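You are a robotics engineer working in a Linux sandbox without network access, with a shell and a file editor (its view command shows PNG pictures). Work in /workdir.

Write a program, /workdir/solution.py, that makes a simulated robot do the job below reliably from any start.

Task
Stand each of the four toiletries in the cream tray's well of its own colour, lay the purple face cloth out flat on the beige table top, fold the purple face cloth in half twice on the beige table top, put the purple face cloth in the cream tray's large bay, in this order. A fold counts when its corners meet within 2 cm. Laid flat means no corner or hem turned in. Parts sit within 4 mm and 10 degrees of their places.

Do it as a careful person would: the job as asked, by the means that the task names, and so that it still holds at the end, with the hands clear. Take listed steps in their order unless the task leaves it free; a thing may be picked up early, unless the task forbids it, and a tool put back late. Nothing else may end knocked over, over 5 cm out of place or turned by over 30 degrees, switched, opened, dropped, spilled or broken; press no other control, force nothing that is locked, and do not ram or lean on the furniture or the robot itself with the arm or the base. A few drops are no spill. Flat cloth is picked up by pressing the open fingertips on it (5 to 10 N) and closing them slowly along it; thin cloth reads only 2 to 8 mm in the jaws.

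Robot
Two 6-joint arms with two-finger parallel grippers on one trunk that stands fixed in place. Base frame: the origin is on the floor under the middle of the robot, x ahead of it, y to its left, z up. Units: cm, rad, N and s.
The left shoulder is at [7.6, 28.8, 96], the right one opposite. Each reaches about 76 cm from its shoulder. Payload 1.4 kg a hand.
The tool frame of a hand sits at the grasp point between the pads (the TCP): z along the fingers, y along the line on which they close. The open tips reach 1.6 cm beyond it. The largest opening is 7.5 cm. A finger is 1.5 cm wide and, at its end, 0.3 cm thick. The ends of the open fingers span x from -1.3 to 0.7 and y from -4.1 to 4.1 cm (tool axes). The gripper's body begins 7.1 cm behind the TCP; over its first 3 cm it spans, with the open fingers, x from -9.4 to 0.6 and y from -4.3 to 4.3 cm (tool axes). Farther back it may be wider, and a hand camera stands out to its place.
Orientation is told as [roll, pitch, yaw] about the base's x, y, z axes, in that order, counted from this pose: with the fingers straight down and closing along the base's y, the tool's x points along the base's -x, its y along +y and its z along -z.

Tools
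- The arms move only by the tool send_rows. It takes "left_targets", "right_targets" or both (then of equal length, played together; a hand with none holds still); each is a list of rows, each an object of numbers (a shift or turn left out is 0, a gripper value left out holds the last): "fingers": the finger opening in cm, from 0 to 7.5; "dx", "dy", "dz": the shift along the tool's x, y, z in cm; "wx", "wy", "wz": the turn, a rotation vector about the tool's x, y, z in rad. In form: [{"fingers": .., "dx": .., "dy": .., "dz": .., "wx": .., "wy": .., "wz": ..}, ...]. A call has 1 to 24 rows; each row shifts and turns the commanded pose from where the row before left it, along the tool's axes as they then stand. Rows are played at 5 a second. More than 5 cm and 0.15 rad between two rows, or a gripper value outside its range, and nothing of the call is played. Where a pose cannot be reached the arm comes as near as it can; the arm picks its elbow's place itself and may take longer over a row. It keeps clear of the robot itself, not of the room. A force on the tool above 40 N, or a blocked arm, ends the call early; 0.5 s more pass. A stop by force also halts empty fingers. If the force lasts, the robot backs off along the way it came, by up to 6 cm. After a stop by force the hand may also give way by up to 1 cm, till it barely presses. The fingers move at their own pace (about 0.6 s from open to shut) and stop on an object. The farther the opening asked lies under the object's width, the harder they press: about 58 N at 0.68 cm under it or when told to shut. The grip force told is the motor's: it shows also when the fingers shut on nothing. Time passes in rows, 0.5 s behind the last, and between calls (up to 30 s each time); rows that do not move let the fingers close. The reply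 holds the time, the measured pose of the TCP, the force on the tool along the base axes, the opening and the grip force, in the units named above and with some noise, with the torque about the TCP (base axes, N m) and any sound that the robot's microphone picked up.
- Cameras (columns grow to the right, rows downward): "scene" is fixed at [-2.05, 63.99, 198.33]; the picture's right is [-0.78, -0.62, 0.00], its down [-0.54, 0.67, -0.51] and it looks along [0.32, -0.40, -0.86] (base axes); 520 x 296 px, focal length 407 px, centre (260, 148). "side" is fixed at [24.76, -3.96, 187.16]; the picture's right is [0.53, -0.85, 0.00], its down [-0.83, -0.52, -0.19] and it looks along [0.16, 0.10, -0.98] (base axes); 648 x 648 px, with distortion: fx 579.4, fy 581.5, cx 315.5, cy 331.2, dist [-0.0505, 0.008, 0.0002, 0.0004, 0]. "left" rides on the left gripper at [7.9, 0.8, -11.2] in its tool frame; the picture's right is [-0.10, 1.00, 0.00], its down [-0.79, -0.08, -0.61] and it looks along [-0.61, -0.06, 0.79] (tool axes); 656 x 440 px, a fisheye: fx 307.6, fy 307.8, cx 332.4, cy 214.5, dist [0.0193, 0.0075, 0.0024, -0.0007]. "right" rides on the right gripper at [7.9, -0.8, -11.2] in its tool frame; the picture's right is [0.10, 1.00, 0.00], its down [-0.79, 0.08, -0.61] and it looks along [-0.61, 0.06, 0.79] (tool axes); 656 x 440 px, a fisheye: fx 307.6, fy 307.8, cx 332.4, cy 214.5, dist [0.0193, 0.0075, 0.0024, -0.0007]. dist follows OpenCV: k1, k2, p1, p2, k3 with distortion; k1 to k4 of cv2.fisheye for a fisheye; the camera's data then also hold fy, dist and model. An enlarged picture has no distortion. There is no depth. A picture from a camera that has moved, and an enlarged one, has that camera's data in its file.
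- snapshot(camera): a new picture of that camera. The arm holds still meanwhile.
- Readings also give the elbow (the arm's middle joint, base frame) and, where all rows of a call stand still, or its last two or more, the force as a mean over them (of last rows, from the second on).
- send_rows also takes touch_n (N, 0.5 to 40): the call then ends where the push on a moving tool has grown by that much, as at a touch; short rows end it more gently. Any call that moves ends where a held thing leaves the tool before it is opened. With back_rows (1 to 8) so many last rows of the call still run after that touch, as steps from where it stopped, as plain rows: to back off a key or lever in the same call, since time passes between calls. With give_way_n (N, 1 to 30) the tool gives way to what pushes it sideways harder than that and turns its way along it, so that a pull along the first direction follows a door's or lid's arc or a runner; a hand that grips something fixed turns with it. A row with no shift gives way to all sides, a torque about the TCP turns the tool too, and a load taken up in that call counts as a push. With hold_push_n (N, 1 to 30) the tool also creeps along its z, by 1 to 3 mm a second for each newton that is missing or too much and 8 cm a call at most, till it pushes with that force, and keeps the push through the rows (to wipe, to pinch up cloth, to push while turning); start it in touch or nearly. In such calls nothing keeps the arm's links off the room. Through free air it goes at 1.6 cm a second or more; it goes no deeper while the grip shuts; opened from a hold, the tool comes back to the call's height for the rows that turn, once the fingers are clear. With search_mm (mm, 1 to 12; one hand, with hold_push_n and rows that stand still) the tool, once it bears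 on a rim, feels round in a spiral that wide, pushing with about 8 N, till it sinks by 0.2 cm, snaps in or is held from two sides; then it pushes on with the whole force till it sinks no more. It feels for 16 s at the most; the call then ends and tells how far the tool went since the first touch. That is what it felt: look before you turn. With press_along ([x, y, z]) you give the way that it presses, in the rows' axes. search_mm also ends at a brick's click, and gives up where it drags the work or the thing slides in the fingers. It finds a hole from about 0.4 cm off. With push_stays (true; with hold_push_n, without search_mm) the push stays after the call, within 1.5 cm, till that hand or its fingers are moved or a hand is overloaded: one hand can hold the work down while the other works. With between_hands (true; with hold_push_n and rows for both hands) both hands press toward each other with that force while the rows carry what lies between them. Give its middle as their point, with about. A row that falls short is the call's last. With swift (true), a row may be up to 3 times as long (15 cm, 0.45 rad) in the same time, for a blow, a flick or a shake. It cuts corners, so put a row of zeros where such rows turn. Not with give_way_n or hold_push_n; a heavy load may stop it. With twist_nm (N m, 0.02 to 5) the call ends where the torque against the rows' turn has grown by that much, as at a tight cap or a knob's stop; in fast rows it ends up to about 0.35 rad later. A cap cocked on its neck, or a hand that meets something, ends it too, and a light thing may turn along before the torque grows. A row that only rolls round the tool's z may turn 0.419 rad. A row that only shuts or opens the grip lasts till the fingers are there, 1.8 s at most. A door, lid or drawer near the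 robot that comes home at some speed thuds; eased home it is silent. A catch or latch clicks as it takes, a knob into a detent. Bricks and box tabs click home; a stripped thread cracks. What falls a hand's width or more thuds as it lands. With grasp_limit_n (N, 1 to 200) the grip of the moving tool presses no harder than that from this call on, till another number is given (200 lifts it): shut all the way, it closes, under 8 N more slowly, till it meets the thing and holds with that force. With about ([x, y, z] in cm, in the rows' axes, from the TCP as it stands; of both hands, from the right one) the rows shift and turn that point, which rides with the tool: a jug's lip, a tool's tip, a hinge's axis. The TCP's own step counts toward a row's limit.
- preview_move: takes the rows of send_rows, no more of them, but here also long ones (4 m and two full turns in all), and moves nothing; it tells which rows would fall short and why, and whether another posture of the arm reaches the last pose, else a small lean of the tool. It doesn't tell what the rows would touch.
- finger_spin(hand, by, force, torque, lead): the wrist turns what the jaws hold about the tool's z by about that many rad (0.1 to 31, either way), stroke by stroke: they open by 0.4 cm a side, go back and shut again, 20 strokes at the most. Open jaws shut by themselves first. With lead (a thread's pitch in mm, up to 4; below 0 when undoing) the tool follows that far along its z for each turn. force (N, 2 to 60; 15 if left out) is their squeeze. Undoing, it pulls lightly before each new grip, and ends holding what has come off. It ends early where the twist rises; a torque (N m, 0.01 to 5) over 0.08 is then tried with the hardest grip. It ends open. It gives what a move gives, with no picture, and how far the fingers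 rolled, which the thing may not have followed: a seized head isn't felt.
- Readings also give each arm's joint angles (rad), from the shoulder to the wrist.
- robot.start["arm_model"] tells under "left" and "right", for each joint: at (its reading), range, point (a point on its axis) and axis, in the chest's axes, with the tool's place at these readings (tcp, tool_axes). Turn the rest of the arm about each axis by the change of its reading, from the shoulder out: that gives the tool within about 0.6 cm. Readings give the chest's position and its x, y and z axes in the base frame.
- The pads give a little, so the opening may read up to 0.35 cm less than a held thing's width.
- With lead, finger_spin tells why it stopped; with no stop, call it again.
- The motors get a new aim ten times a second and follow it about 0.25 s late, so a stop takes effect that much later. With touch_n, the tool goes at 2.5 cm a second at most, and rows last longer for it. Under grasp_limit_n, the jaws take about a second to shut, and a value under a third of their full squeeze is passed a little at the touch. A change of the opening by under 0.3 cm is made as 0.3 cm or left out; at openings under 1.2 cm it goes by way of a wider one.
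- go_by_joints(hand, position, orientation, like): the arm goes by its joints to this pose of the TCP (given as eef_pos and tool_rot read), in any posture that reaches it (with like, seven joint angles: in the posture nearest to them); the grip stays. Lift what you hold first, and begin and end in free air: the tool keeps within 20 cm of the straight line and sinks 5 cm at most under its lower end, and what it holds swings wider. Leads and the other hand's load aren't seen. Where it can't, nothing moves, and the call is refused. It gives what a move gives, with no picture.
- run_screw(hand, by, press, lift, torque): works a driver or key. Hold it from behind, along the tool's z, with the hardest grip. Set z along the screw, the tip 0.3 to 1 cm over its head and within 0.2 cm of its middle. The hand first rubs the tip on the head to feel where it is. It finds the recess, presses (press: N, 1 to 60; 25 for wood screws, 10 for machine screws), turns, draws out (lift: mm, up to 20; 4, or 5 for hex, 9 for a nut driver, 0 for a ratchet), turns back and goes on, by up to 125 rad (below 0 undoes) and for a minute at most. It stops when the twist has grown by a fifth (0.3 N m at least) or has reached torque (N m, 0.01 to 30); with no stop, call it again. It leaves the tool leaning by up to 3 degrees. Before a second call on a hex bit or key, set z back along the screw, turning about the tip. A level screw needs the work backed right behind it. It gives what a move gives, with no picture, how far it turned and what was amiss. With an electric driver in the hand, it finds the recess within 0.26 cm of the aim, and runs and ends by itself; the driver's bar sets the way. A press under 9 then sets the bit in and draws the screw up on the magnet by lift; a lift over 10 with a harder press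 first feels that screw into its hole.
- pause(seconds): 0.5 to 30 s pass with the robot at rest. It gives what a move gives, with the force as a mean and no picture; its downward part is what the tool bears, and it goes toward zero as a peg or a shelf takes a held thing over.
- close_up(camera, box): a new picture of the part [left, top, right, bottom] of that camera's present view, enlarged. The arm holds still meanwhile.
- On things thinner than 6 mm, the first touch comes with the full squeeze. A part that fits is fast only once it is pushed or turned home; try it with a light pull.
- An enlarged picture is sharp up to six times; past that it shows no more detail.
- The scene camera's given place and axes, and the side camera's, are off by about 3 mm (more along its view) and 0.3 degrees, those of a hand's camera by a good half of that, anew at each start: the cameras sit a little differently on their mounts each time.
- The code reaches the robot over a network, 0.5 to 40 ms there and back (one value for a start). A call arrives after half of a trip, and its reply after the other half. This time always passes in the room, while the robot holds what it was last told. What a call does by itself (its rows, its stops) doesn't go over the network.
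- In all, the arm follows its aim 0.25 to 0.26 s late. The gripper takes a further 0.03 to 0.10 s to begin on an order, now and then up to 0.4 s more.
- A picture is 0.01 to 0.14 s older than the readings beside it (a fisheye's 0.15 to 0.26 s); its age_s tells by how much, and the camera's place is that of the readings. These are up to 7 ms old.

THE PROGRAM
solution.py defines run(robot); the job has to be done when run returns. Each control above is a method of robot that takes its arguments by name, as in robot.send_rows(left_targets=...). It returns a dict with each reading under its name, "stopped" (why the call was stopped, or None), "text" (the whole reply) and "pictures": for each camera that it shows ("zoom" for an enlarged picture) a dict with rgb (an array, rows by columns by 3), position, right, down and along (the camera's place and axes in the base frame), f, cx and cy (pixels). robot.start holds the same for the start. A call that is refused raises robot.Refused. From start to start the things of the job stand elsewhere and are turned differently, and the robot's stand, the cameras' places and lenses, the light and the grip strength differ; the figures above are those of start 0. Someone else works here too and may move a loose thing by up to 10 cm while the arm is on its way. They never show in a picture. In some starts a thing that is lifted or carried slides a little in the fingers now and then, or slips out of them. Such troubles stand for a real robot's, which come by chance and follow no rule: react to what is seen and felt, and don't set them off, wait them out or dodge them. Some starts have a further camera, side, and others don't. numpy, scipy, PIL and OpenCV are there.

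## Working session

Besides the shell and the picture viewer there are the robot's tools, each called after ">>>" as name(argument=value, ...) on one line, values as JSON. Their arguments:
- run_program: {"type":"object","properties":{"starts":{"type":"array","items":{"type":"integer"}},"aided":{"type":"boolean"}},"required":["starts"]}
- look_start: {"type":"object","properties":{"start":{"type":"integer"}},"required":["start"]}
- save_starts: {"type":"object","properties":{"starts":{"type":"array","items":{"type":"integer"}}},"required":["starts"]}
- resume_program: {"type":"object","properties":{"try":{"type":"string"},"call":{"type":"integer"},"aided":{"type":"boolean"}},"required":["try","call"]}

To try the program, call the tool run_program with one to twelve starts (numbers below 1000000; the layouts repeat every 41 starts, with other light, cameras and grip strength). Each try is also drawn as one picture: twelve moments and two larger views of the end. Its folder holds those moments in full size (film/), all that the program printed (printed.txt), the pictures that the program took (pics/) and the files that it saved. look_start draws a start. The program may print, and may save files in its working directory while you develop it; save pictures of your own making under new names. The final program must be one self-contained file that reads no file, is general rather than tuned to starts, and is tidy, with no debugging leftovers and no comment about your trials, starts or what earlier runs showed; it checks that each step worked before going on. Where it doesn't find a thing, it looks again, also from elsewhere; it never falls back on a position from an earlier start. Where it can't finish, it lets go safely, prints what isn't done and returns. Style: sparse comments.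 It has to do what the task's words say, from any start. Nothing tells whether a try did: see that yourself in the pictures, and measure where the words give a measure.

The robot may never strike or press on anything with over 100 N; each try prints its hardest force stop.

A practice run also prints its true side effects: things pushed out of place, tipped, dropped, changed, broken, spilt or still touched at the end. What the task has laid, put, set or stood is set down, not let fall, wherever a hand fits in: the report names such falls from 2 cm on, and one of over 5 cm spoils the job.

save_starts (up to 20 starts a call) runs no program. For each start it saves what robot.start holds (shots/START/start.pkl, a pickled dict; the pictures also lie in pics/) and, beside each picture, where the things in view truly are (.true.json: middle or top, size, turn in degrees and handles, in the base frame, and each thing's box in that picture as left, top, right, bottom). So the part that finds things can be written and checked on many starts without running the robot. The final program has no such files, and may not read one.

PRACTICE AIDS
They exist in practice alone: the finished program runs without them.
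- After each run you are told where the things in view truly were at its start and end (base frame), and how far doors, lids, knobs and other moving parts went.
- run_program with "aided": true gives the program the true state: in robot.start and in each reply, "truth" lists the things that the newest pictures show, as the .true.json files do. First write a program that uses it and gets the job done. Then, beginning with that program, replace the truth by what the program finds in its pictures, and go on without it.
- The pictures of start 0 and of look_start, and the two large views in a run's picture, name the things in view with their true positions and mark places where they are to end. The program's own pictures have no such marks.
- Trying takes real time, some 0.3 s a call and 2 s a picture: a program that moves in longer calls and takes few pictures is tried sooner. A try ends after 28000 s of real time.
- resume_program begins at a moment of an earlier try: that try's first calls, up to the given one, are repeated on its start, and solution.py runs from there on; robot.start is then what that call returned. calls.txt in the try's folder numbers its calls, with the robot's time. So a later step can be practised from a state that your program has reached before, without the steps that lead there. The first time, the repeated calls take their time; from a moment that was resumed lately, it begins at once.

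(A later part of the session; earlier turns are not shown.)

```bash
cd /workdir && wc -l src/*.py && cat mk.sh
```

```text
   165 src/a_geo.py
   146 src/b_view.py
   370 src/c_world.py
   125 src/d_find.py
   181 src/e_arm.py
   159 src/f_bot.py
   336 src/g_toiletries.py
   112 src/h_outline.py
   206 src/i_hands.py
   119 src/j_cloth.py
   135 src/k_fold.py
   162 src/l_job.py
   167 src/x_trace.py
    24 src/y_bottles.py
    39 src/y_flat.py
   124 src/y_fold.py
    17 src/y_full.py
    18 src/y_lab.py
  2605 total
#!/bin/bash
cd /workdir; cat src/[a-w]_*.py src/x_trace.py "$@" > solution.py; python3 -m py_compile solution.py && wc -l solution.py
```

```bash
cd /workdir && cat src/k_fold.py
```

```text
def near_and_far(corners):
    """A rectangle's corners as [[near left, near right], [far left, far right]]."""
    pairs = corners[np.argsort(corners[:, 0])].reshape(2, 2, 2)
    return np.array([pair[np.argsort(-pair[:, 1])] for pair in pairs])


class Folder:
    """Folds the flat cloth toward the robot, then sideways, and carries it to the bay."""
    # layers: the radius of the fold, its distance from the lower hem when the hems meet, the fingertips' last height
    FOLDS = {1: (1.0, 14.0, 76.4), 2: (1.9, 15.1, 76.8)}
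    DROP = {1: 1.2, 2: 0}
    SHORT, GRIP, EXTRA, INSET, BEFORE = 4.3, 7.2, (0, 0), (1.2, 1.2), 6.0

    def __init__(self, hands):
        self.hands, self.bot, self.world = hands, hands.bot, hands.world

    def arc(self, starts, ends, stops, rest=1):
        """Carries pinched cloth, {arm: (xy, yaw)}, along an arch given as (share of the way, height)."""
        self.hands.carry({arm: [self.hands.carrying(arm, lifted(xy + t * (ends[arm] - xy), z), yaw) for t, z in stops]
                          for arm, (xy, yaw) in starts.items()}, rest=rest)

    def lay_over(self, ends, corners, way, layers, extra=None):
        """Carries the held hem over to `ends` in an arch, and comes again till the fold lies midway.
        `corners` gives each hand a corner of the lower hem and the way along that hem."""
        radius, goal, low = self.FOLDS[layers]
        starts = {arm: (arm.tip[:2], facing(arm.pose[1])) for arm in ends}
        arch = [(0.05, 77.2), (0.2, 81.5), (0.4, 85), (0.58, 86), (0.78, 84.5), (0.92, 81.5), (1, low + 2.5)]
        for attempt in range(4):
            self.arc(starts, ends, arch, rest=2)
            lengths = {arm: lower_length(self.bot.look(arm), *corners[arm][:1], way, corners[arm][1], radius) for arm in ends}
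            excess = {arm: 0.0 if length is None else length - goal - (extra[arm] if extra else 0) for arm, length in lengths.items()}
            trace('lower', self.bot, lengths, {arm: (arm.tip[:2] - corners[arm][0]) @ way for arm in ends})
            if max(map(abs, excess.values())) < 0.4 or attempt == 3:
                break
            ends = {arm: end - np.clip(1.5 * excess[arm], -3, 3) * way for arm, end in ends.items()}
            arch = [(0.85, 82), (0.6, 85), (0.4, 85), (0.58, 86), (0.78, 84.5)] * int(min(excess.values()) < -0.4) + arch[-2:]
        self.arc(starts, ends, [(1, low + self.DROP[layers])])

    def first_fold_grips(self, outline):
        """The far corners with a hand each, {arm: (corner, tool axes)}; None if the cloth lies unhandily."""
        near, far = near_and_far(outline.box()[0])
        ahead, grips = unit((far - near).sum(0)), {}
        for arm, start, end, side in zip(self.bot.arms, far, near, (1, -1)):
            corner = outline.nearest(start, 2.0)
            if corner is None or abs(bearing(ahead)) > 0.4:
                return None
            cost, R = self.hands.pinch_axes(arm, corner.at + 1.6 * corner.inward, bearing(ahead) - side * np.pi / 4)
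            last = self.hands.reaching(arm, lifted(end + 2.5 * ahead - 1.3 * side * left_of(ahead), 76), facing(R))
            if not np.isfinite(cost) or last is None or arm.room(*last, self.hands.OPEN) < 0.1:
                return None
            grips[arm] = corner, R
        return grips if self.second_fold_plans(np.r_[near, (near + far) / 2]) else None

    def first_fold(self, outline, grips):
        bot, hands = self.bot, self.hands
        near, far = near_and_far(outline.box()[0])
        ahead = unit((far - near).sum(0))
        hands.pinch(grips, 1.6)
        corners = {arm: (corner, -side * left_of(ahead)) for arm, corner, side in zip(bot.arms, near, (1, -1))}
        extra, inset = dict(zip(bot.arms, self.EXTRA)), dict(zip(bot.arms, self.INSET))
        self.lay_over({arm: corner + (self.SHORT + 2 * extra[arm]) * ahead + inset[arm] * along for arm, (corner, along) in corners.items()}, corners, ahead, 1, extra)
        hands.release(bot.arms)
        return near

    def second_fold_plans(self, corners):
        """(cost, arm, middle of the hem to lift, way to the other hem, that hem's corners, tool axes), the best first."""
        hands, plans = self.hands, []
        ends = near_and_far(corners).transpose(1, 0, 2)
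        pin, opening, rolls, _ = hands.SCOOPS[2]
        for arm, (start, end) in itertools.product(self.bot.arms, (ends, ends[::-1])):
            edge, way = start[0] + self.GRIP * unit(start[1] - start[0]), unit((end - start).sum(0))
            for cost, R in hands.edge_axes(arm, [(edge + (pin - opening / 2) * way, way)], opening, rolls[0]):
                last = hands.reaching(arm, lifted(end.mean(0) - way, 76.8), facing(R))
                if last and math.cos(facing(R)) > 0 and arm.room(*last, 6.0) > 0.2:
                    stowing = self.stow_plans(np.r_[end, ((start + end) / 2)[::-1]], end[0])
                    plans.append((cost + math.acos(min(-last[1][2, 2], 1)) + (0.5 * stowing[0][0] if stowing else 3), arm, edge, way, end, R))
        return sorted(plans, key=lambda plan: plan[0])

    def second_fold(self, plan):
        bot, hands = self.bot, self.hands
        _, arm, edge, way, end, R = plan
        bot.make_way(arm, edge, end[0])
        hands.scoop(arm, edge, way, R, 2)
        along = unit(end[1] - end[0])
        self.lay_over({arm: end[0] + self.GRIP * along - self.BEFORE * way}, {arm: (end[0], along)}, -way, 2)
        hands.slip_out(arm, 3 * way, 6.0)
        return end[:1]

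    def stow_plans(self, corners, open_corner):
        """(cost, arm, place on a hem, inward, tool axes, where the fingertips end, inward there), the best first."""
        hands, kit, plans = self.hands, self.world.pose('kit'), []
        pin, opening, rolls, _ = hands.SCOOPS[4]
        k, centre, bay = norm(corners - open_corner).argmin(), corners.mean(0), placed(kit, [BAY_X, 0])
        for arm, j in itertools.product(self.bot.arms, (k - 1, (k + 1) % 4)):
            if norm(bay - arm.kin.base) > 66:
                continue
            along = unit(corners[j] - corners[k])
            edge = corners[k] + 6.5 * along
            inward = left_of(along) * np.sign(left_of(along) @ (centre - edge))
            aside = (centre - edge) @ left_of(inward)
            for cost, R in hands.edge_axes(arm, [(edge + (pin - opening / 2) * inward, inward)], opening, rolls[0]):
                for quarter in range(4):
                    body = toward(kit[2] + quarter * np.pi / 2)
                    yaw, end = facing(R) + bearing(body) - bearing(inward), bay - 2.8 * body - aside * left_of(body)
                    if abs(wrap(yaw - arm.heading(end))) > 1.8:
                        continue
                    poses = [hands.reaching(arm, lifted(end + s * body, z), yaw) for s, z in ((-2.5, 76), (2, 78), (8, 89), (8, 99))]
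                    gap = min(arm.room(*pose, wide) if pose else -1 for pose, wide in zip(poses, (6.5, 1, 1, 1)))
                    if gap > 0.2:
                        slant = math.acos(min(-poses[0][1][2, 2], 1))
                        plans.append((cost + slant + 0.5 / (min(gap, 2) + 0.3) + 0.5 * (quarter % 2 == 0), arm, edge, inward, R, end, body))
        return sorted(plans, key=lambda plan: plan[0])

    def stow(self, plan):
        bot, hands = self.bot, self.hands
        _, arm, edge, inward, R, end, body = plan
        bot.make_way(arm, edge, end)
        hands.scoop(arm, edge, inward, R, 4)
        start, yaw = arm.tip[:2], facing(R)
        hands.carry({arm: [hands.carrying(arm, lifted(start + s * inward, z), yaw) for s, z in ((1, 78), (3, 83), (5, 90), (6, 99))]})
        start, over, kit = start + 6 * inward, end + 8 * body, self.world.pose('kit')
        first, last = wrap(yaw - arm.heading(start)), wrap(yaw + bearing(body) - bearing(inward) - arm.heading(over))
        stops = [(start + t * (over - start), first + t * (last - first)) for t in np.linspace(0, 1, 7)[1:]]
        hands.carry({arm: [hands.carrying(arm, lifted(xy, 99), arm.heading(xy) + turned) for xy, turned in stops]}, 3.0, 2)
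        yaw = arm.heading(over) + last
        bot.look(arm)
        moved = self.world.pose('kit')
        end, turned = placed(moved, within(kit, end)), wrap(moved[2] - kit[2])
        body = toward(bearing(body) + turned)
        hands.carry({arm: [hands.carrying(arm, lifted(end + s * body, z), yaw + turned)
                           for s, z in ((8, 97), (8, 89), (6, 84), (3, 79.5), (1, 77), (0, 76.3))]}, 2.0, 1)
        trace('laid', bot, {arm: end})
        hands.slip_out(arm, -2.5 * body, 6.5)
```

```bash
cd /workdir && cat src/i_hands.py
```

```text
def aimed(heading, lean, yaw):
    """Fingers leaning toward `heading`, and turned about themselves to face `yaw`."""
    return tool(heading, lean) @ turn(np.asarray(heading - yaw)[..., None] * UP)


def rolled(R, inward, roll):
    """Tool axes tipped so that the fingers point `inward` by this angle."""
    return turn(-roll * lifted(left_of(inward), 0)) @ R


def yielding(arm, xy, depth):
    """How far the soft arm slides outward when it is aimed `depth` under the table top."""
    return 0.022 * depth * (norm(xy - arm.kin.base) - 20) * unit(xy - arm.kin.base)


class ClothHands:
    """Looks at the cloth, pinches it, carries it and lets it go."""
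    OPEN = 3.5
    # layers: how far in they are pinned, the opening, the hand's roll before and after, the least reading of a full hold
    SCOOPS = {2: (3.0, 5.0, rad([8, 14]), 0.35), 4: (4.5, 7.0, rad([11, 18]), 0.8)}

    def __init__(self, bot):
        self.bot, self.world = bot, bot.world

    def viewpoint(self, arm, centre, aside):
        """(cost, pose) from which this hand's camera takes in the cloth about `centre`."""
        side = np.sign(arm.kin.base[1])
        back, shift, yaw, lean = (a.ravel() for a in np.meshgrid([22, 18, 27, 33], np.array([0, 6, 13, -6]), rad([0, 20, 40, -15]), rad([20, 30])))
        yaw = -side * (yaw + 0.012 * aside)
        R = tool(yaw, lean)
        eye = centre + np.c_[-back, side * (aside + shift)]
        p = lifted(eye, 101.0) - (R @ CAMERA) * [1, 1, 0]
        cost = np.abs(back - 22 - 25 * (lean - 0.35)) / 10 + np.abs(shift) / 10 + np.abs(yaw - bearing(centre - eye) * 0.4) + lean
        cost[(arm.room(p, R, self.OPEN, elbow=0.7) < 2) | (norm(p[:, :2] - arm.kin.base) < 17)] = np.inf
        return cost.min(), (p[cost.argmin()], R[cost.argmin()])

    def observe(self, centre, z):
        """The cloth's whole outline at the height z, looked for about `centre`; None if it is not there."""
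        bot, views, target = self.bot, [], centre
        for aside in (17, 22, 13):
            options = {arm: self.viewpoint(arm, target, aside) for arm in bot.arms}
            if max(cost for cost, _ in options.values()) > 2.2:
                arm = min(bot.arms, key=lambda a: norm(target - a.kin.base))
                options = {arm: self.viewpoint(arm, target, 14 - aside)}
                if not np.isfinite(options[arm][0]):
                    options[arm] = 0, bot.lookout(arm, target, ahead=aside)
                bot.make_way(arm, options[arm][1][0])
            bot.go({arm: pose for arm, (_, pose) in options.items()}, fingers=7.5, rest=2)
            views += [bot.look(arm) for arm in options]
            outline = Outline(views, centre, z=z)
            if not outline.found:
                return None
            trace('outline', bot, outline)
            if outline.seen.mean() > 0.93:
                break
            centre = outline.centre
            target = (centre + outline.ring[~outline.seen].mean(0)) / 2
        return outline

    def pinch_axes(self, arm, xy, yaw=None):
        """(cost, tool axes) for a pinch at `xy` with both fingertips level, facing `yaw` or the reverse if possible."""
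        heading = arm.heading(xy)
        wanted = heading if yaw is None else heading + wrap(yaw - heading, np.pi)
        yaws, leans = (a.ravel() for a in np.meshgrid(wanted + rad([0, -12, 12, -25, 25, -45, 45, -70, 70]), rad(np.arange(0, 41, 5))))
        R = tool(yaws, leans)
        gap = np.min([arm.room(*by_tip(lifted(xy, z), R), self.OPEN, elbow=elbow) for z, elbow in ((74.5, 1.0), (81, 0.8))], 0)
        cost = np.where(gap > 0.1, np.abs(yaws - wanted) + leans + 0.5 / (np.clip(gap, 0.1, 1.5) + 0.3) - 0.28, np.inf)
        return cost.min(), R[cost.argmin()]

    def edge_axes(self, arm, spots, opening, roll=0.0, ignore=()):
        """(cost, level tool axes at the first spot) for each of the two ways to close across an edge
        that passes through the spots, [(xy, inward), ...]."""
        turns, leans = np.meshgrid([np.pi / 2, -np.pi / 2], rad(np.arange(0, 41, 5)))
        gap, low = 9.0, 74.5 + opening / 2 * math.sin(roll)
        for xy, inward in spots:
            R = rolled(tool(bearing(inward) + turns, leans), inward, roll)
            for z, elbow in ((low, 1.0), (81, 0.8)):
                gap = np.minimum(gap, arm.room(*by_tip(lifted(xy, z), R), opening, ignore, elbow))
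        yaws = bearing(spots[0][1]) + turns
        cost = np.where(gap > 0.1, leans + 0.25 * np.abs(wrap(yaws - arm.heading(spots[0][0]))) + 0.5 / (np.clip(gap, 0.1, 1.5) + 0.3), np.inf)
        return [(cost[k, j], tool(yaws[k, j], leans[k, j])) for j, k in enumerate(cost.argmin(0)) if np.isfinite(cost[k, j])]

    def apart(self, poses):
        """The clearance between the two hands at these poses."""
        (a, ra), (b, rb) = (arm.balls(arm.kin.inverse(p, R)[0], self.OPEN) for arm, (p, R) in poses.items())
        return (norm(a[:, None] - b) - ra[:, None] - rb).min()

    def hover(self, spots, opening=7.5):
        """Takes the hands over their spots, {arm: (xy, tool axes)}, and gives their views."""
        bot = self.bot
        goals = {arm: by_tip(lifted(xy, 81.0), R) for arm, (xy, R) in spots.items()}
        if len(goals) == 1:
            bot.make_way(*goals.keys(), *(g[0] for g in goals.values()))
        if any(arm.room(*pose, opening) < 0.5 for arm, pose in goals.items()):
            opening = self.OPEN
        bot.go(goals, fingers=opening, rest=2)
        return {arm: bot.look(arm) for arm in goals}

    def close_on(self, spots, opening=OPEN, depth=1.7):
        """Presses the open fingertips on the cloth and shuts them. Gives the hands that caught nothing."""
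        bot = self.bot
        bot.play({arm: [by_tip(lifted(xy, 77.0), R)] for arm, (xy, R) in spots.items()}, step=2.5, fingers=opening, rest=1)
        bot.play({arm: [by_tip(lifted(xy, 75.2), R), by_tip(lifted(xy, 74.3), R), by_tip(lifted(xy - yielding(arm, xy, depth), TABLE_Z - depth), R)]
                  for arm, (xy, R) in spots.items()}, step=1.5, rest=1, press=True)
        bot.grip(spots, 0.0)
        trace('pinch', bot, spots)
        return [arm for arm in spots if arm.opening < 0.08]

    def pinch(self, corners, inset=2.0):
        """Pinches the cloth at its corners, {arm: (corner, tool axes)}. Gives the corners as they were last seen."""
        bot, todo, corners = self.bot, list(corners), dict(corners)
        for attempt in range(4):
            spots = {arm: (corners[arm][0].at + inset * corners[arm][0].inward, corners[arm][1]) for arm in todo}
            if attempt:
                bot.play({arm: [by_tip(lifted(xy, 81.0), R)] for arm, (xy, R) in spots.items()}, fingers=7.5, rest=2)
            views = {arm: bot.look(arm) for arm in todo} if attempt else self.hover(spots)
            for arm, view in views.items():
                old, R = corners[arm]
                close = Outline([view], old.at, 16)
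                corner = close.nearest(old.at, 3.0) if close.found else None
                trace('close', bot, arm, close, old, corner)
                if corner is None and not (close.found and norm(close.ring - old.at).min() < 1.5):
                    raise Trouble('the cloth has shifted')
                corners[arm] = corner or old, R
                spots[arm] = corners[arm][0].at + (inset + 0.4 * attempt) * corners[arm][0].inward, R
            todo = self.close_on(spots)
            if not todo:
                return {arm: corner for arm, (corner, _) in corners.items()}
        raise Trouble('the fingers catch no cloth')

    def scoop(self, arm, edge, inward, R, layers):
        """Takes hold of all layers at a hem: one finger pins them while the other comes in along the table top."""
        bot, depth = self.bot, 1.5
        pin, opening, rolls, least = self.SCOOPS[layers]
        view = self.hover({arm: (edge + (pin - opening / 2) * inward, rolled(R, inward, rolls[0]))})[arm]
        shift = hem_shift(view, edge, inward)
        if shift is None:
            raise Trouble('the cloth has shifted')
        xy = edge + (shift + pin - opening / 2) * inward

        def pose(xy, z, share):
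            roll = rolls[0] + share * (rolls[1] - rolls[0])
            return by_tip(lifted(xy, z + max(opening * (1 - share), 1) / 2 * math.sin(roll)), rolled(R, inward, roll))

        bot.play({arm: [pose(xy, 78.2, 0)]}, step=2.5, fingers=opening, rest=1)
        aim = xy - yielding(arm, xy, depth)
        bot.play({arm: [pose(xy, 75.4, 0), pose(xy, 74.4, 0), pose(aim, TABLE_Z - depth, 0)]}, step=1.5, rest=1, press=True)
        for share, rest in ((0.5, 1), (1.0, 2)):
            way = [pose(aim + inward * share * opening / 2, TABLE_Z - depth, share)]
            bot.play({arm: way}, step=2.5, fingers=opening * (1 - share), rest=rest, press=True)
        trace('scoop', bot, arm, shift, R)
        if arm.opening < least:
            raise Trouble('the fingers did not get all layers')

    def reaching(self, arm, tip, yaw):
        """The pose with the fingertips at `tip`, facing `yaw`, that leans the least; None if there is none."""
        heading, leans = arm.heading(tip), np.arange(0, 1.0, 0.03)
        p, R = by_tip(tip, aimed(heading, leans, heading + np.clip(wrap(yaw - heading), -1.85, 1.85)))
        q, margin = arm.kin.inverse(p, R)
        good = (margin > 0.16) & (q[:, 2] > (0.95 if tip[2] < 80 else 0.8))
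        return (p[good.argmax()], R[good.argmax()]) if good.any() else None

    def carrying(self, arm, tip, yaw):
        pose = self.reaching(arm, np.asarray(tip, float), yaw)
        if pose is None:
            raise Trouble(f'the {arm.name} hand does not reach that far')
        return pose

    def carry(self, ways, step=2.5, rest=0):
        """Moves hands that hold cloth through their poses, {arm: [pose, ...]}."""
        for _ in range(4):
            if self.bot.play(ways, step=step, rest=rest, press=True) or any(arm.opening < 0.08 for arm in ways):
                break
            if self.bot.forced:
                raise Trouble(f'stopped with the cloth: {self.bot.stopped}')
            done = min(np.argmin([norm(p - arm.pose[0]) for p, _ in way]) for arm, way in ways.items())
            ways = {arm: way[min(done + ('short' in self.bot.stopped), len(way) - 1):] for arm, way in ways.items()}
        if any(arm.opening < 0.08 for arm in ways):
            raise Trouble('the cloth has left the fingers')

    def release(self, arms):
        self.bot.grip(arms, self.OPEN)
        self.bot.rise({arm: arm.pose[0][2] + 7 for arm in arms}, step=2.5)

    def slip_out(self, arm, way, opening):
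        """Lets go of a scooped hem, drawing the lower finger from under it."""
        self.bot.move(arm, arm.pose[0] + lifted(way, 0), fingers=opening, rest=2)
        self.bot.rise({arm: arm.pose[0][2] + 7}, step=2.5)

    def let_go(self):
        """Lays down whatever a failed step has left in the fingers."""
        arms = [arm for arm in self.bot.arms if arm.opening < 2.0]
        holding = [arm for arm in arms if arm.opening >= 0.08 and arm.tip[2] > 79]
        ways = {}
        for arm in holding:
            for z in (76.0, 80.0, 88.0):
                pose = self.reaching(arm, lifted([max(arm.tip[0] - 0.4 * (arm.tip[2] - z), 31), arm.tip[1]], z), facing(arm.pose[1]))
                if pose and arm.room(*pose, self.OPEN) > 0.3:
                    ways[arm] = [pose]
                    break
        if ways:
            self.bot.play(ways, step=2.5)
        if arms:
            self.release(arms)
```

```bash
cd /workdir && cat src/h_outline.py src/j_cloth.py
```

```text
class Corner:
    """A point of the cloth's outline: its place, the ways along its two edges and how far these run straight."""

    def __init__(self, ring, seen, k, step):
        def stretch(sign, start, end):
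            return ring[(k + sign * np.arange(round(start / step), round(end / step) + 1)) % len(ring)]

        lines = []
        for sign in (1, -1):
            points = stretch(sign, 0.8, 3.6)
            way = np.linalg.svd(points - points.mean(0))[2][0]
            lines.append((points.mean(0), way * np.sign(way @ (points[-1] - points[0]))))
        (a, u), (b, v) = lines
        self.edges, self.inward = np.array([u, v]), unit(u + v)
        self.angle = math.acos(np.clip(u @ v, -1, 1))
        apex = a + u * np.linalg.lstsq(np.c_[u, -v], b - a, rcond=1e-3)[0][0]
        self.blunt = norm(ring - apex).min()
        self.at = apex if self.blunt < 0.6 else ring[k]
        self.runs = []
        for sign in (1, -1):
            points = stretch(sign, 0.8, 32) - self.at
            bulge = np.abs(np.tril(left_of(unit(points)) @ points.T)).max(1)
            self.runs.append(norm(points[np.argmax(np.r_[bulge > 0.3 + 0.025 * norm(points), True]) - 1]))
        self.seen = seen[(k + np.arange(-8, 9)) % len(ring)].mean() > 0.7

    @property
    def squareness(self):
        """About 1 for one of the cloth's own corners lying free, less for the end of a fold."""
        right = math.exp(-((self.angle - np.pi / 2) / 0.3) ** 2)
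        return right * (0.5 + 0.25 * np.minimum(np.array(self.runs) / 10, 1).sum()) / (1 + (self.blunt / 0.8) ** 2)


class Outline:
    """The cloth's outline on the table top, merged from some views."""
    CELL, STEP = 0.15, 0.2

    def __init__(self, views, centre, half=36.0, z=TABLE_Z + 0.3):
        self.views = views
        self.origin = np.asarray(centre[:2]) - half
        cells = self.origin + self.CELL * np.stack(np.mgrid[:2 * half / self.CELL, :2 * half / self.CELL], -1)
        cloth, bare = np.zeros((2,) + cells.shape[:2], bool)
        for view in views:
            purple = view.colour('purple')
            clear = ~purple & ~view.hidden & (view.table | view.colour('red') | ~view.by_fingers) & (view.value > 30)
            close = norm(cells - view.origin[:2]) < 1.9 * (view.origin[2] - z)
            found = view.at(blur(np.dstack([purple, clear]), 0.7), lifted(cells, z)) > 0.5
            cloth |= found[..., 0] & close
            bare |= found[..., 1] & close
        parts = blobs(grown(grown(cloth & ~bare, -1), 1), 20 / self.CELL ** 2)
        self.found, self.corners = bool(parts), []
        if not parts:
            return
        self.mask = ndimage.binary_fill_holes(parts[0])
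        self.area, self.centre = self.mask.sum() * self.CELL ** 2, cells[self.mask].mean(0)
        pixels = max(cv2.findContours(self.mask.astype(np.uint8), cv2.RETR_EXTERNAL, cv2.CHAIN_APPROX_NONE)[0], key=len)[:, 0, ::-1]
        seen = grown(bare & ~self.mask, 5)[tuple(pixels.T)]
        ring = ndimage.gaussian_filter1d(cells[tuple(pixels.T)], 1.2, axis=0, mode='wrap')
        length = np.r_[0, np.cumsum(norm(np.diff(ring, axis=0)))]
        even = np.arange(0, length[-1], self.STEP)
        self.ring = np.stack([np.interp(even, length, c) for c in ring.T], -1)
        self.seen = np.interp(even, length, seen) > 0.5
        ahead, back = (np.roll(self.ring, k, 0) - self.ring for k in (-10, 10))
        bend = wrap(bearing(ahead) - bearing(-back))
        bend *= np.sign(bend.sum())
        peaks = np.nonzero((bend == ndimage.maximum_filter1d(bend, 21, mode='wrap')) & (bend > 0.6))[0]
        self.corners = [c for c in (Corner(self.ring, self.seen, k, self.STEP) for k in peaks) if c.seen]

    def nearest(self, xy, within):
        near = [c for c in self.corners if norm(c.at - xy) < within]
        return min(near, key=lambda c: norm(c.at - xy), default=None)

    def box(self):
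        """The rectangle that fits best, as its four corners, and how far the outline strays from it near each of them."""
        (x, y), size, angle = cv2.minAreaRect(self.ring.astype(np.float32))
        pose, half = np.array([x, y, rad(angle)]), np.array(size) / 2
        local = within(pose, self.ring)
        side = np.argmin(np.c_[half - local, half + local], 1)
        lines = []
        for k in range(4):
            points = self.ring[side == k] if (side == k).sum() > 5 else self.ring
            vx, vy, px, py = cv2.fitLine(points.astype(np.float32), cv2.DIST_HUBER, 0.2, 0.01, 0.01).ravel()
            lines.append((np.array([-vy, vx]), vx * py - vy * px))
        corners = np.array([np.linalg.lstsq(np.array([a[0], b[0]]), np.array([a[1], b[1]]), rcond=1e-3)[0]
                            for a, b in zip(lines, lines[1:] + lines[:1])], float)
        return corners, norm(corners[:, None] - self.ring).min(1)


def hem_shift(view, edge, inward):
    """How far inward of `edge` a close view shows the cloth's outline; None if it shows none there."""
    close = Outline([view], edge, 12)
    if not close.found:
        return None
    local = within(np.r_[edge, bearing(inward)], close.ring[close.seen])
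    local = local[(np.abs(local[:, 0]) < 3.5) & (np.abs(local[:, 1]) < 4.5)]
    return np.median(local[:, 0]) if len(local) > 8 else None


def lower_length(view, corner, way, along, radius):
    """How far a fold of this radius lies from the lower layer's hem, beside that hem's corner; None if the view hides either."""
    close = Outline([view], corner + 7 * (way + along), 22)
    if not close.found:
        return None
    u, v = (close.ring - corner) @ way, (close.ring - corner) @ along
    straight = close.seen & (np.abs(np.roll(u, 4) - np.roll(u, -4)) < 0.6) & (v > 0.5) & (v < 8)
    hem, fold = u[straight & (np.abs(u) < 3.5)], u[straight & (np.abs(u - 16) < 6)]
    view.dbg = close.ring[straight]
    if min(len(hem), len(fold)) < 6:
        return None
    slope = (np.median(fold) - (view.origin[:2] - corner) @ way) / (view.origin[2] - TABLE_Z)
    return np.median(fold) - slope * (radius - 0.3) - radius * (math.hypot(1, slope) - 1) - np.median(hem)


def best_place(bot, red):
    """(score, middle) of the best place for the flat cloth, with the red tray at the pose `red`."""
    world, half = bot.world, CLOTH_SIDE / 2
    middles = np.stack(np.mgrid[42.5:52:1.0, -20:22:0.5], -1).reshape(-1, 2)
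    edge = middles[:, None] + sides([half, half], 13, 0)[0]
    gaps = [world.on_table(edge) - 0.5, world.from_leaflet(edge) - 0.5, box_distance(within(world.pose('kit'), edge), KIT_HALF)]
    if red is not None:
        gaps.append(box_distance(within(red, edge), RED_HALF))
    room = np.min(gaps, (0, 2))
    reach = np.max([norm(middles + [half - 1.3, np.sign(arm.kin.base[1]) * (half - 1.3)] - arm.kin.base) for arm in bot.arms], 0)
    score = np.minimum(room, 3.5) + 0.1 * np.minimum(room, 7) - 0.05 * reach - np.maximum(reach - 58, 0) - 0.1 * np.abs(middles[:, 0] - 44.5)
    return score.max(), middles[score.argmax()]


class Flattener:
    """Works the cloth toward lying flat at its place, one move at a time."""

    def __init__(self, hands):
        self.hands, self.bot = hands, hands.bot
        self.held_at = self.own_corners = np.zeros((0, 2))

    def worth(self, corner):
        fresh = norm(self.held_at - corner.at).min(initial=9) > 4
        own = norm(self.own_corners - corner.at).min(initial=9) < 5
        return corner.squareness * (1 if fresh else 0.7) + 0.25 * fresh * (corner.angle < 2.2) + 0.6 * own

    def pair_worth(self, a, b):
        """How likely the cloth is to hang flat when held at these two corners."""
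        span = norm(a.at - b.at)
        straight = min(max((run for run, edge in zip(c.runs, c.edges) if edge @ (o.at - c.at) > 0.95 * span), default=0) for c, o in ((a, b), (b, a)))
        return self.worth(a) + self.worth(b) + 0.4 * min(straight / span, 1) - 0.15 * max(span - CLOTH_SIDE - 1.5, 0)

    def best_pair(self, outline):
        """The two corners to lift the cloth by, {arm: (corner, tool axes)}; None if it has to be drawn over first."""
        hands, left, right = self.hands, self.bot.left, self.bot.right
        pairs = sorted(((self.pair_worth(a, b), a, b) for a, b in itertools.permutations(outline.corners, 2)
                        if a.at[1] > b.at[1] and norm(a.at - b.at) > 10), key=lambda p: -p[0])
        for worth, a, b in pairs:
            if worth < pairs[0][0] - 0.45:
                break
            spots = {arm: c.at + 2 * c.inward for arm, c in ((left, a), (right, b))}
            axes = {arm: hands.pinch_axes(arm, xy) for arm, xy in spots.items()}
            if all(np.isfinite(cost) for cost, _ in axes.values()):
                if hands.apart({arm: by_tip(lifted(spots[arm], 75), R) for arm, (_, R) in axes.items()}) > 2.0:
                    return {left: (a, axes[left][1]), right: (b, axes[right][1])}
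        return None

    def draw_over(self, outline, place, high):
        """Drags the cloth by its best corner across its place, so that the rest of it trails within the other hand's reach."""
        hands, options = self.hands, []
        side = 1 if outline.centre[1] < place[1] else -1
        for corner, arm in itertools.product(outline.corners, self.bot.arms):
            start = corner.at + 2 * corner.inward
            cost, R = hands.pinch_axes(arm, start)
            for x, beyond in itertools.product((34, 38, 42, 46), (12, 8, 4, 0, -4)):
                goal = np.array([x, place[1] + side * beyond])
                if norm(goal - arm.kin.base) < 59 and (high or norm(goal - start) > 6):
                    room = self.bot.world.clearance(lifted(np.linspace(start, goal, 8)[2:], 75)).min()
                    detour = 0.01 * abs(x - start[0]) - 0.02 * beyond - 0.03 * min(room, 8)
                    options.append((0.3 * cost - self.worth(corner) + 0.01 * start[0] + detour, corner, arm, R, goal))
        cost, corner, arm, R, goal = min(options, key=lambda o: o[0], default=[np.inf] * 5)
        if not np.isfinite(cost):
            raise Trouble('no corner of the cloth can be reached')
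        self.bot.make_way(arm, corner.at, goal, place - [0, side * 12])
        hands.pinch({arm: (corner, R)})
        start, yaw = arm.tip[:2], facing(R)
        stops = [(start + (goal - start) * t, z) for t, z in zip(np.linspace(0, 1, 6), (76.5, 77.5, 77.5, 77.5, 77, 74.9))]
        if high:
            back = np.array([goal[0], place[1] - side * 8])
            stops = [(start, 80), (start, 96), ((start + back) / 2, 105)]
            stops += [(back + (goal - back) * t, z) for t, z in ((0, 107), (0.3, 94), (0.6, 83), (0.9, 77), (1, 74.9))]
        hands.carry({arm: [hands.carrying(arm, lifted(xy, z), yaw + t * wrap(arm.heading(goal) - yaw))
                           for (xy, z), t in zip(stops, np.linspace(0, 1, len(stops)))]}, step=3.0)
        hands.release([arm])
        self.held_at, self.own_corners = np.zeros((0, 2)), goal[None] if high else np.zeros((0, 2))
        return (place + goal) / 2 if high else (outline.centre + goal - start + goal) / 2

    def spread(self, pair, place):
        """Lifts the cloth with both hands, draws it taut and lays it down with the side up that was up."""
        bot, hands, arms = self.bot, self.hands, self.bot.arms
        corners = hands.pinch(pair)
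        line = bot.left.tip[:2] - bot.right.tip[:2]
        away = sum(corner.inward for corner in corners.values()) @ left_of(unit(line)) > 0.3
        span, end = norm(line), place[0] + (1 if away else -1) * (CLOTH_SIDE / 2 - 1.2)
        yaws = {arm: np.clip(facing(arm.pose[1]) + np.pi / 2 - bearing(line), -0.6, 0.6) for arm in arms}

        def hangs_free(x):
            hem = lifted(np.c_[np.full(7, x), place[1] + np.linspace(-15, 15, 7)], 78)
            tips = {arm: np.array([x, place[1] + np.sign(arm.kin.base[1]) * 11, 108]) for arm in arms}
            return x > 26 and bot.world.clearance(hem).min() > 1 and all(hands.reaching(arm, tip, yaws[arm]) for arm, tip in tips.items())

        tops = end + (-1 if away else 1) * np.arange(31.0, 15, -1.5)
        top = next(filter(hangs_free, tops), tops[-1])

        def through(*stops):
            return {arm: [hands.carrying(arm, [x, place[1] + np.sign(arm.kin.base[1]) * apart / 2, z], yaws[arm]) for x, z, apart in stops]
                    for arm in arms}

        middle = np.clip((bot.left.tip[0] + bot.right.tip[0]) / 2, 36, 55)
        ways = through((middle, 90, span - 1), ((middle + top) / 2, 100, span - 1), (top, 108, span - 1))
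        hands.carry({arm: [hands.carrying(arm, arm.tip + 4 * UP, facing(arm.pose[1]))] + way for arm, way in ways.items()}, 3.0, 1)
        for span in np.arange(min(span + 1, 42), 43, 2.0):
            hands.carry(through((top, 108, span)), rest=1)
            taut = norm(bot.left.tip - bot.right.tip)
            trace('stretch', bot, span, taut, away)
            if span - taut > 1.3:
                break
        stops = ((-0.03, 106), (0.33, 90), (0.7, 79.5), (0.96, 76), (1, 74.9))
        hands.carry(through(*((top + t * (end - top), z, taut + 0.2) for t, z in stops)), rest=1)
        self.held_at, self.own_corners = np.array([arm.tip[:2] for arm in arms]), np.zeros((0, 2))
        hands.release(arms)
        return place

    def advance(self, outline, place, stacked):
        """Makes the next move, and tells where the cloth should lie after it."""
        pair = None if stacked else self.best_pair(outline)
        return self.spread(pair, place) if pair else self.draw_over(outline, place, stacked)
```

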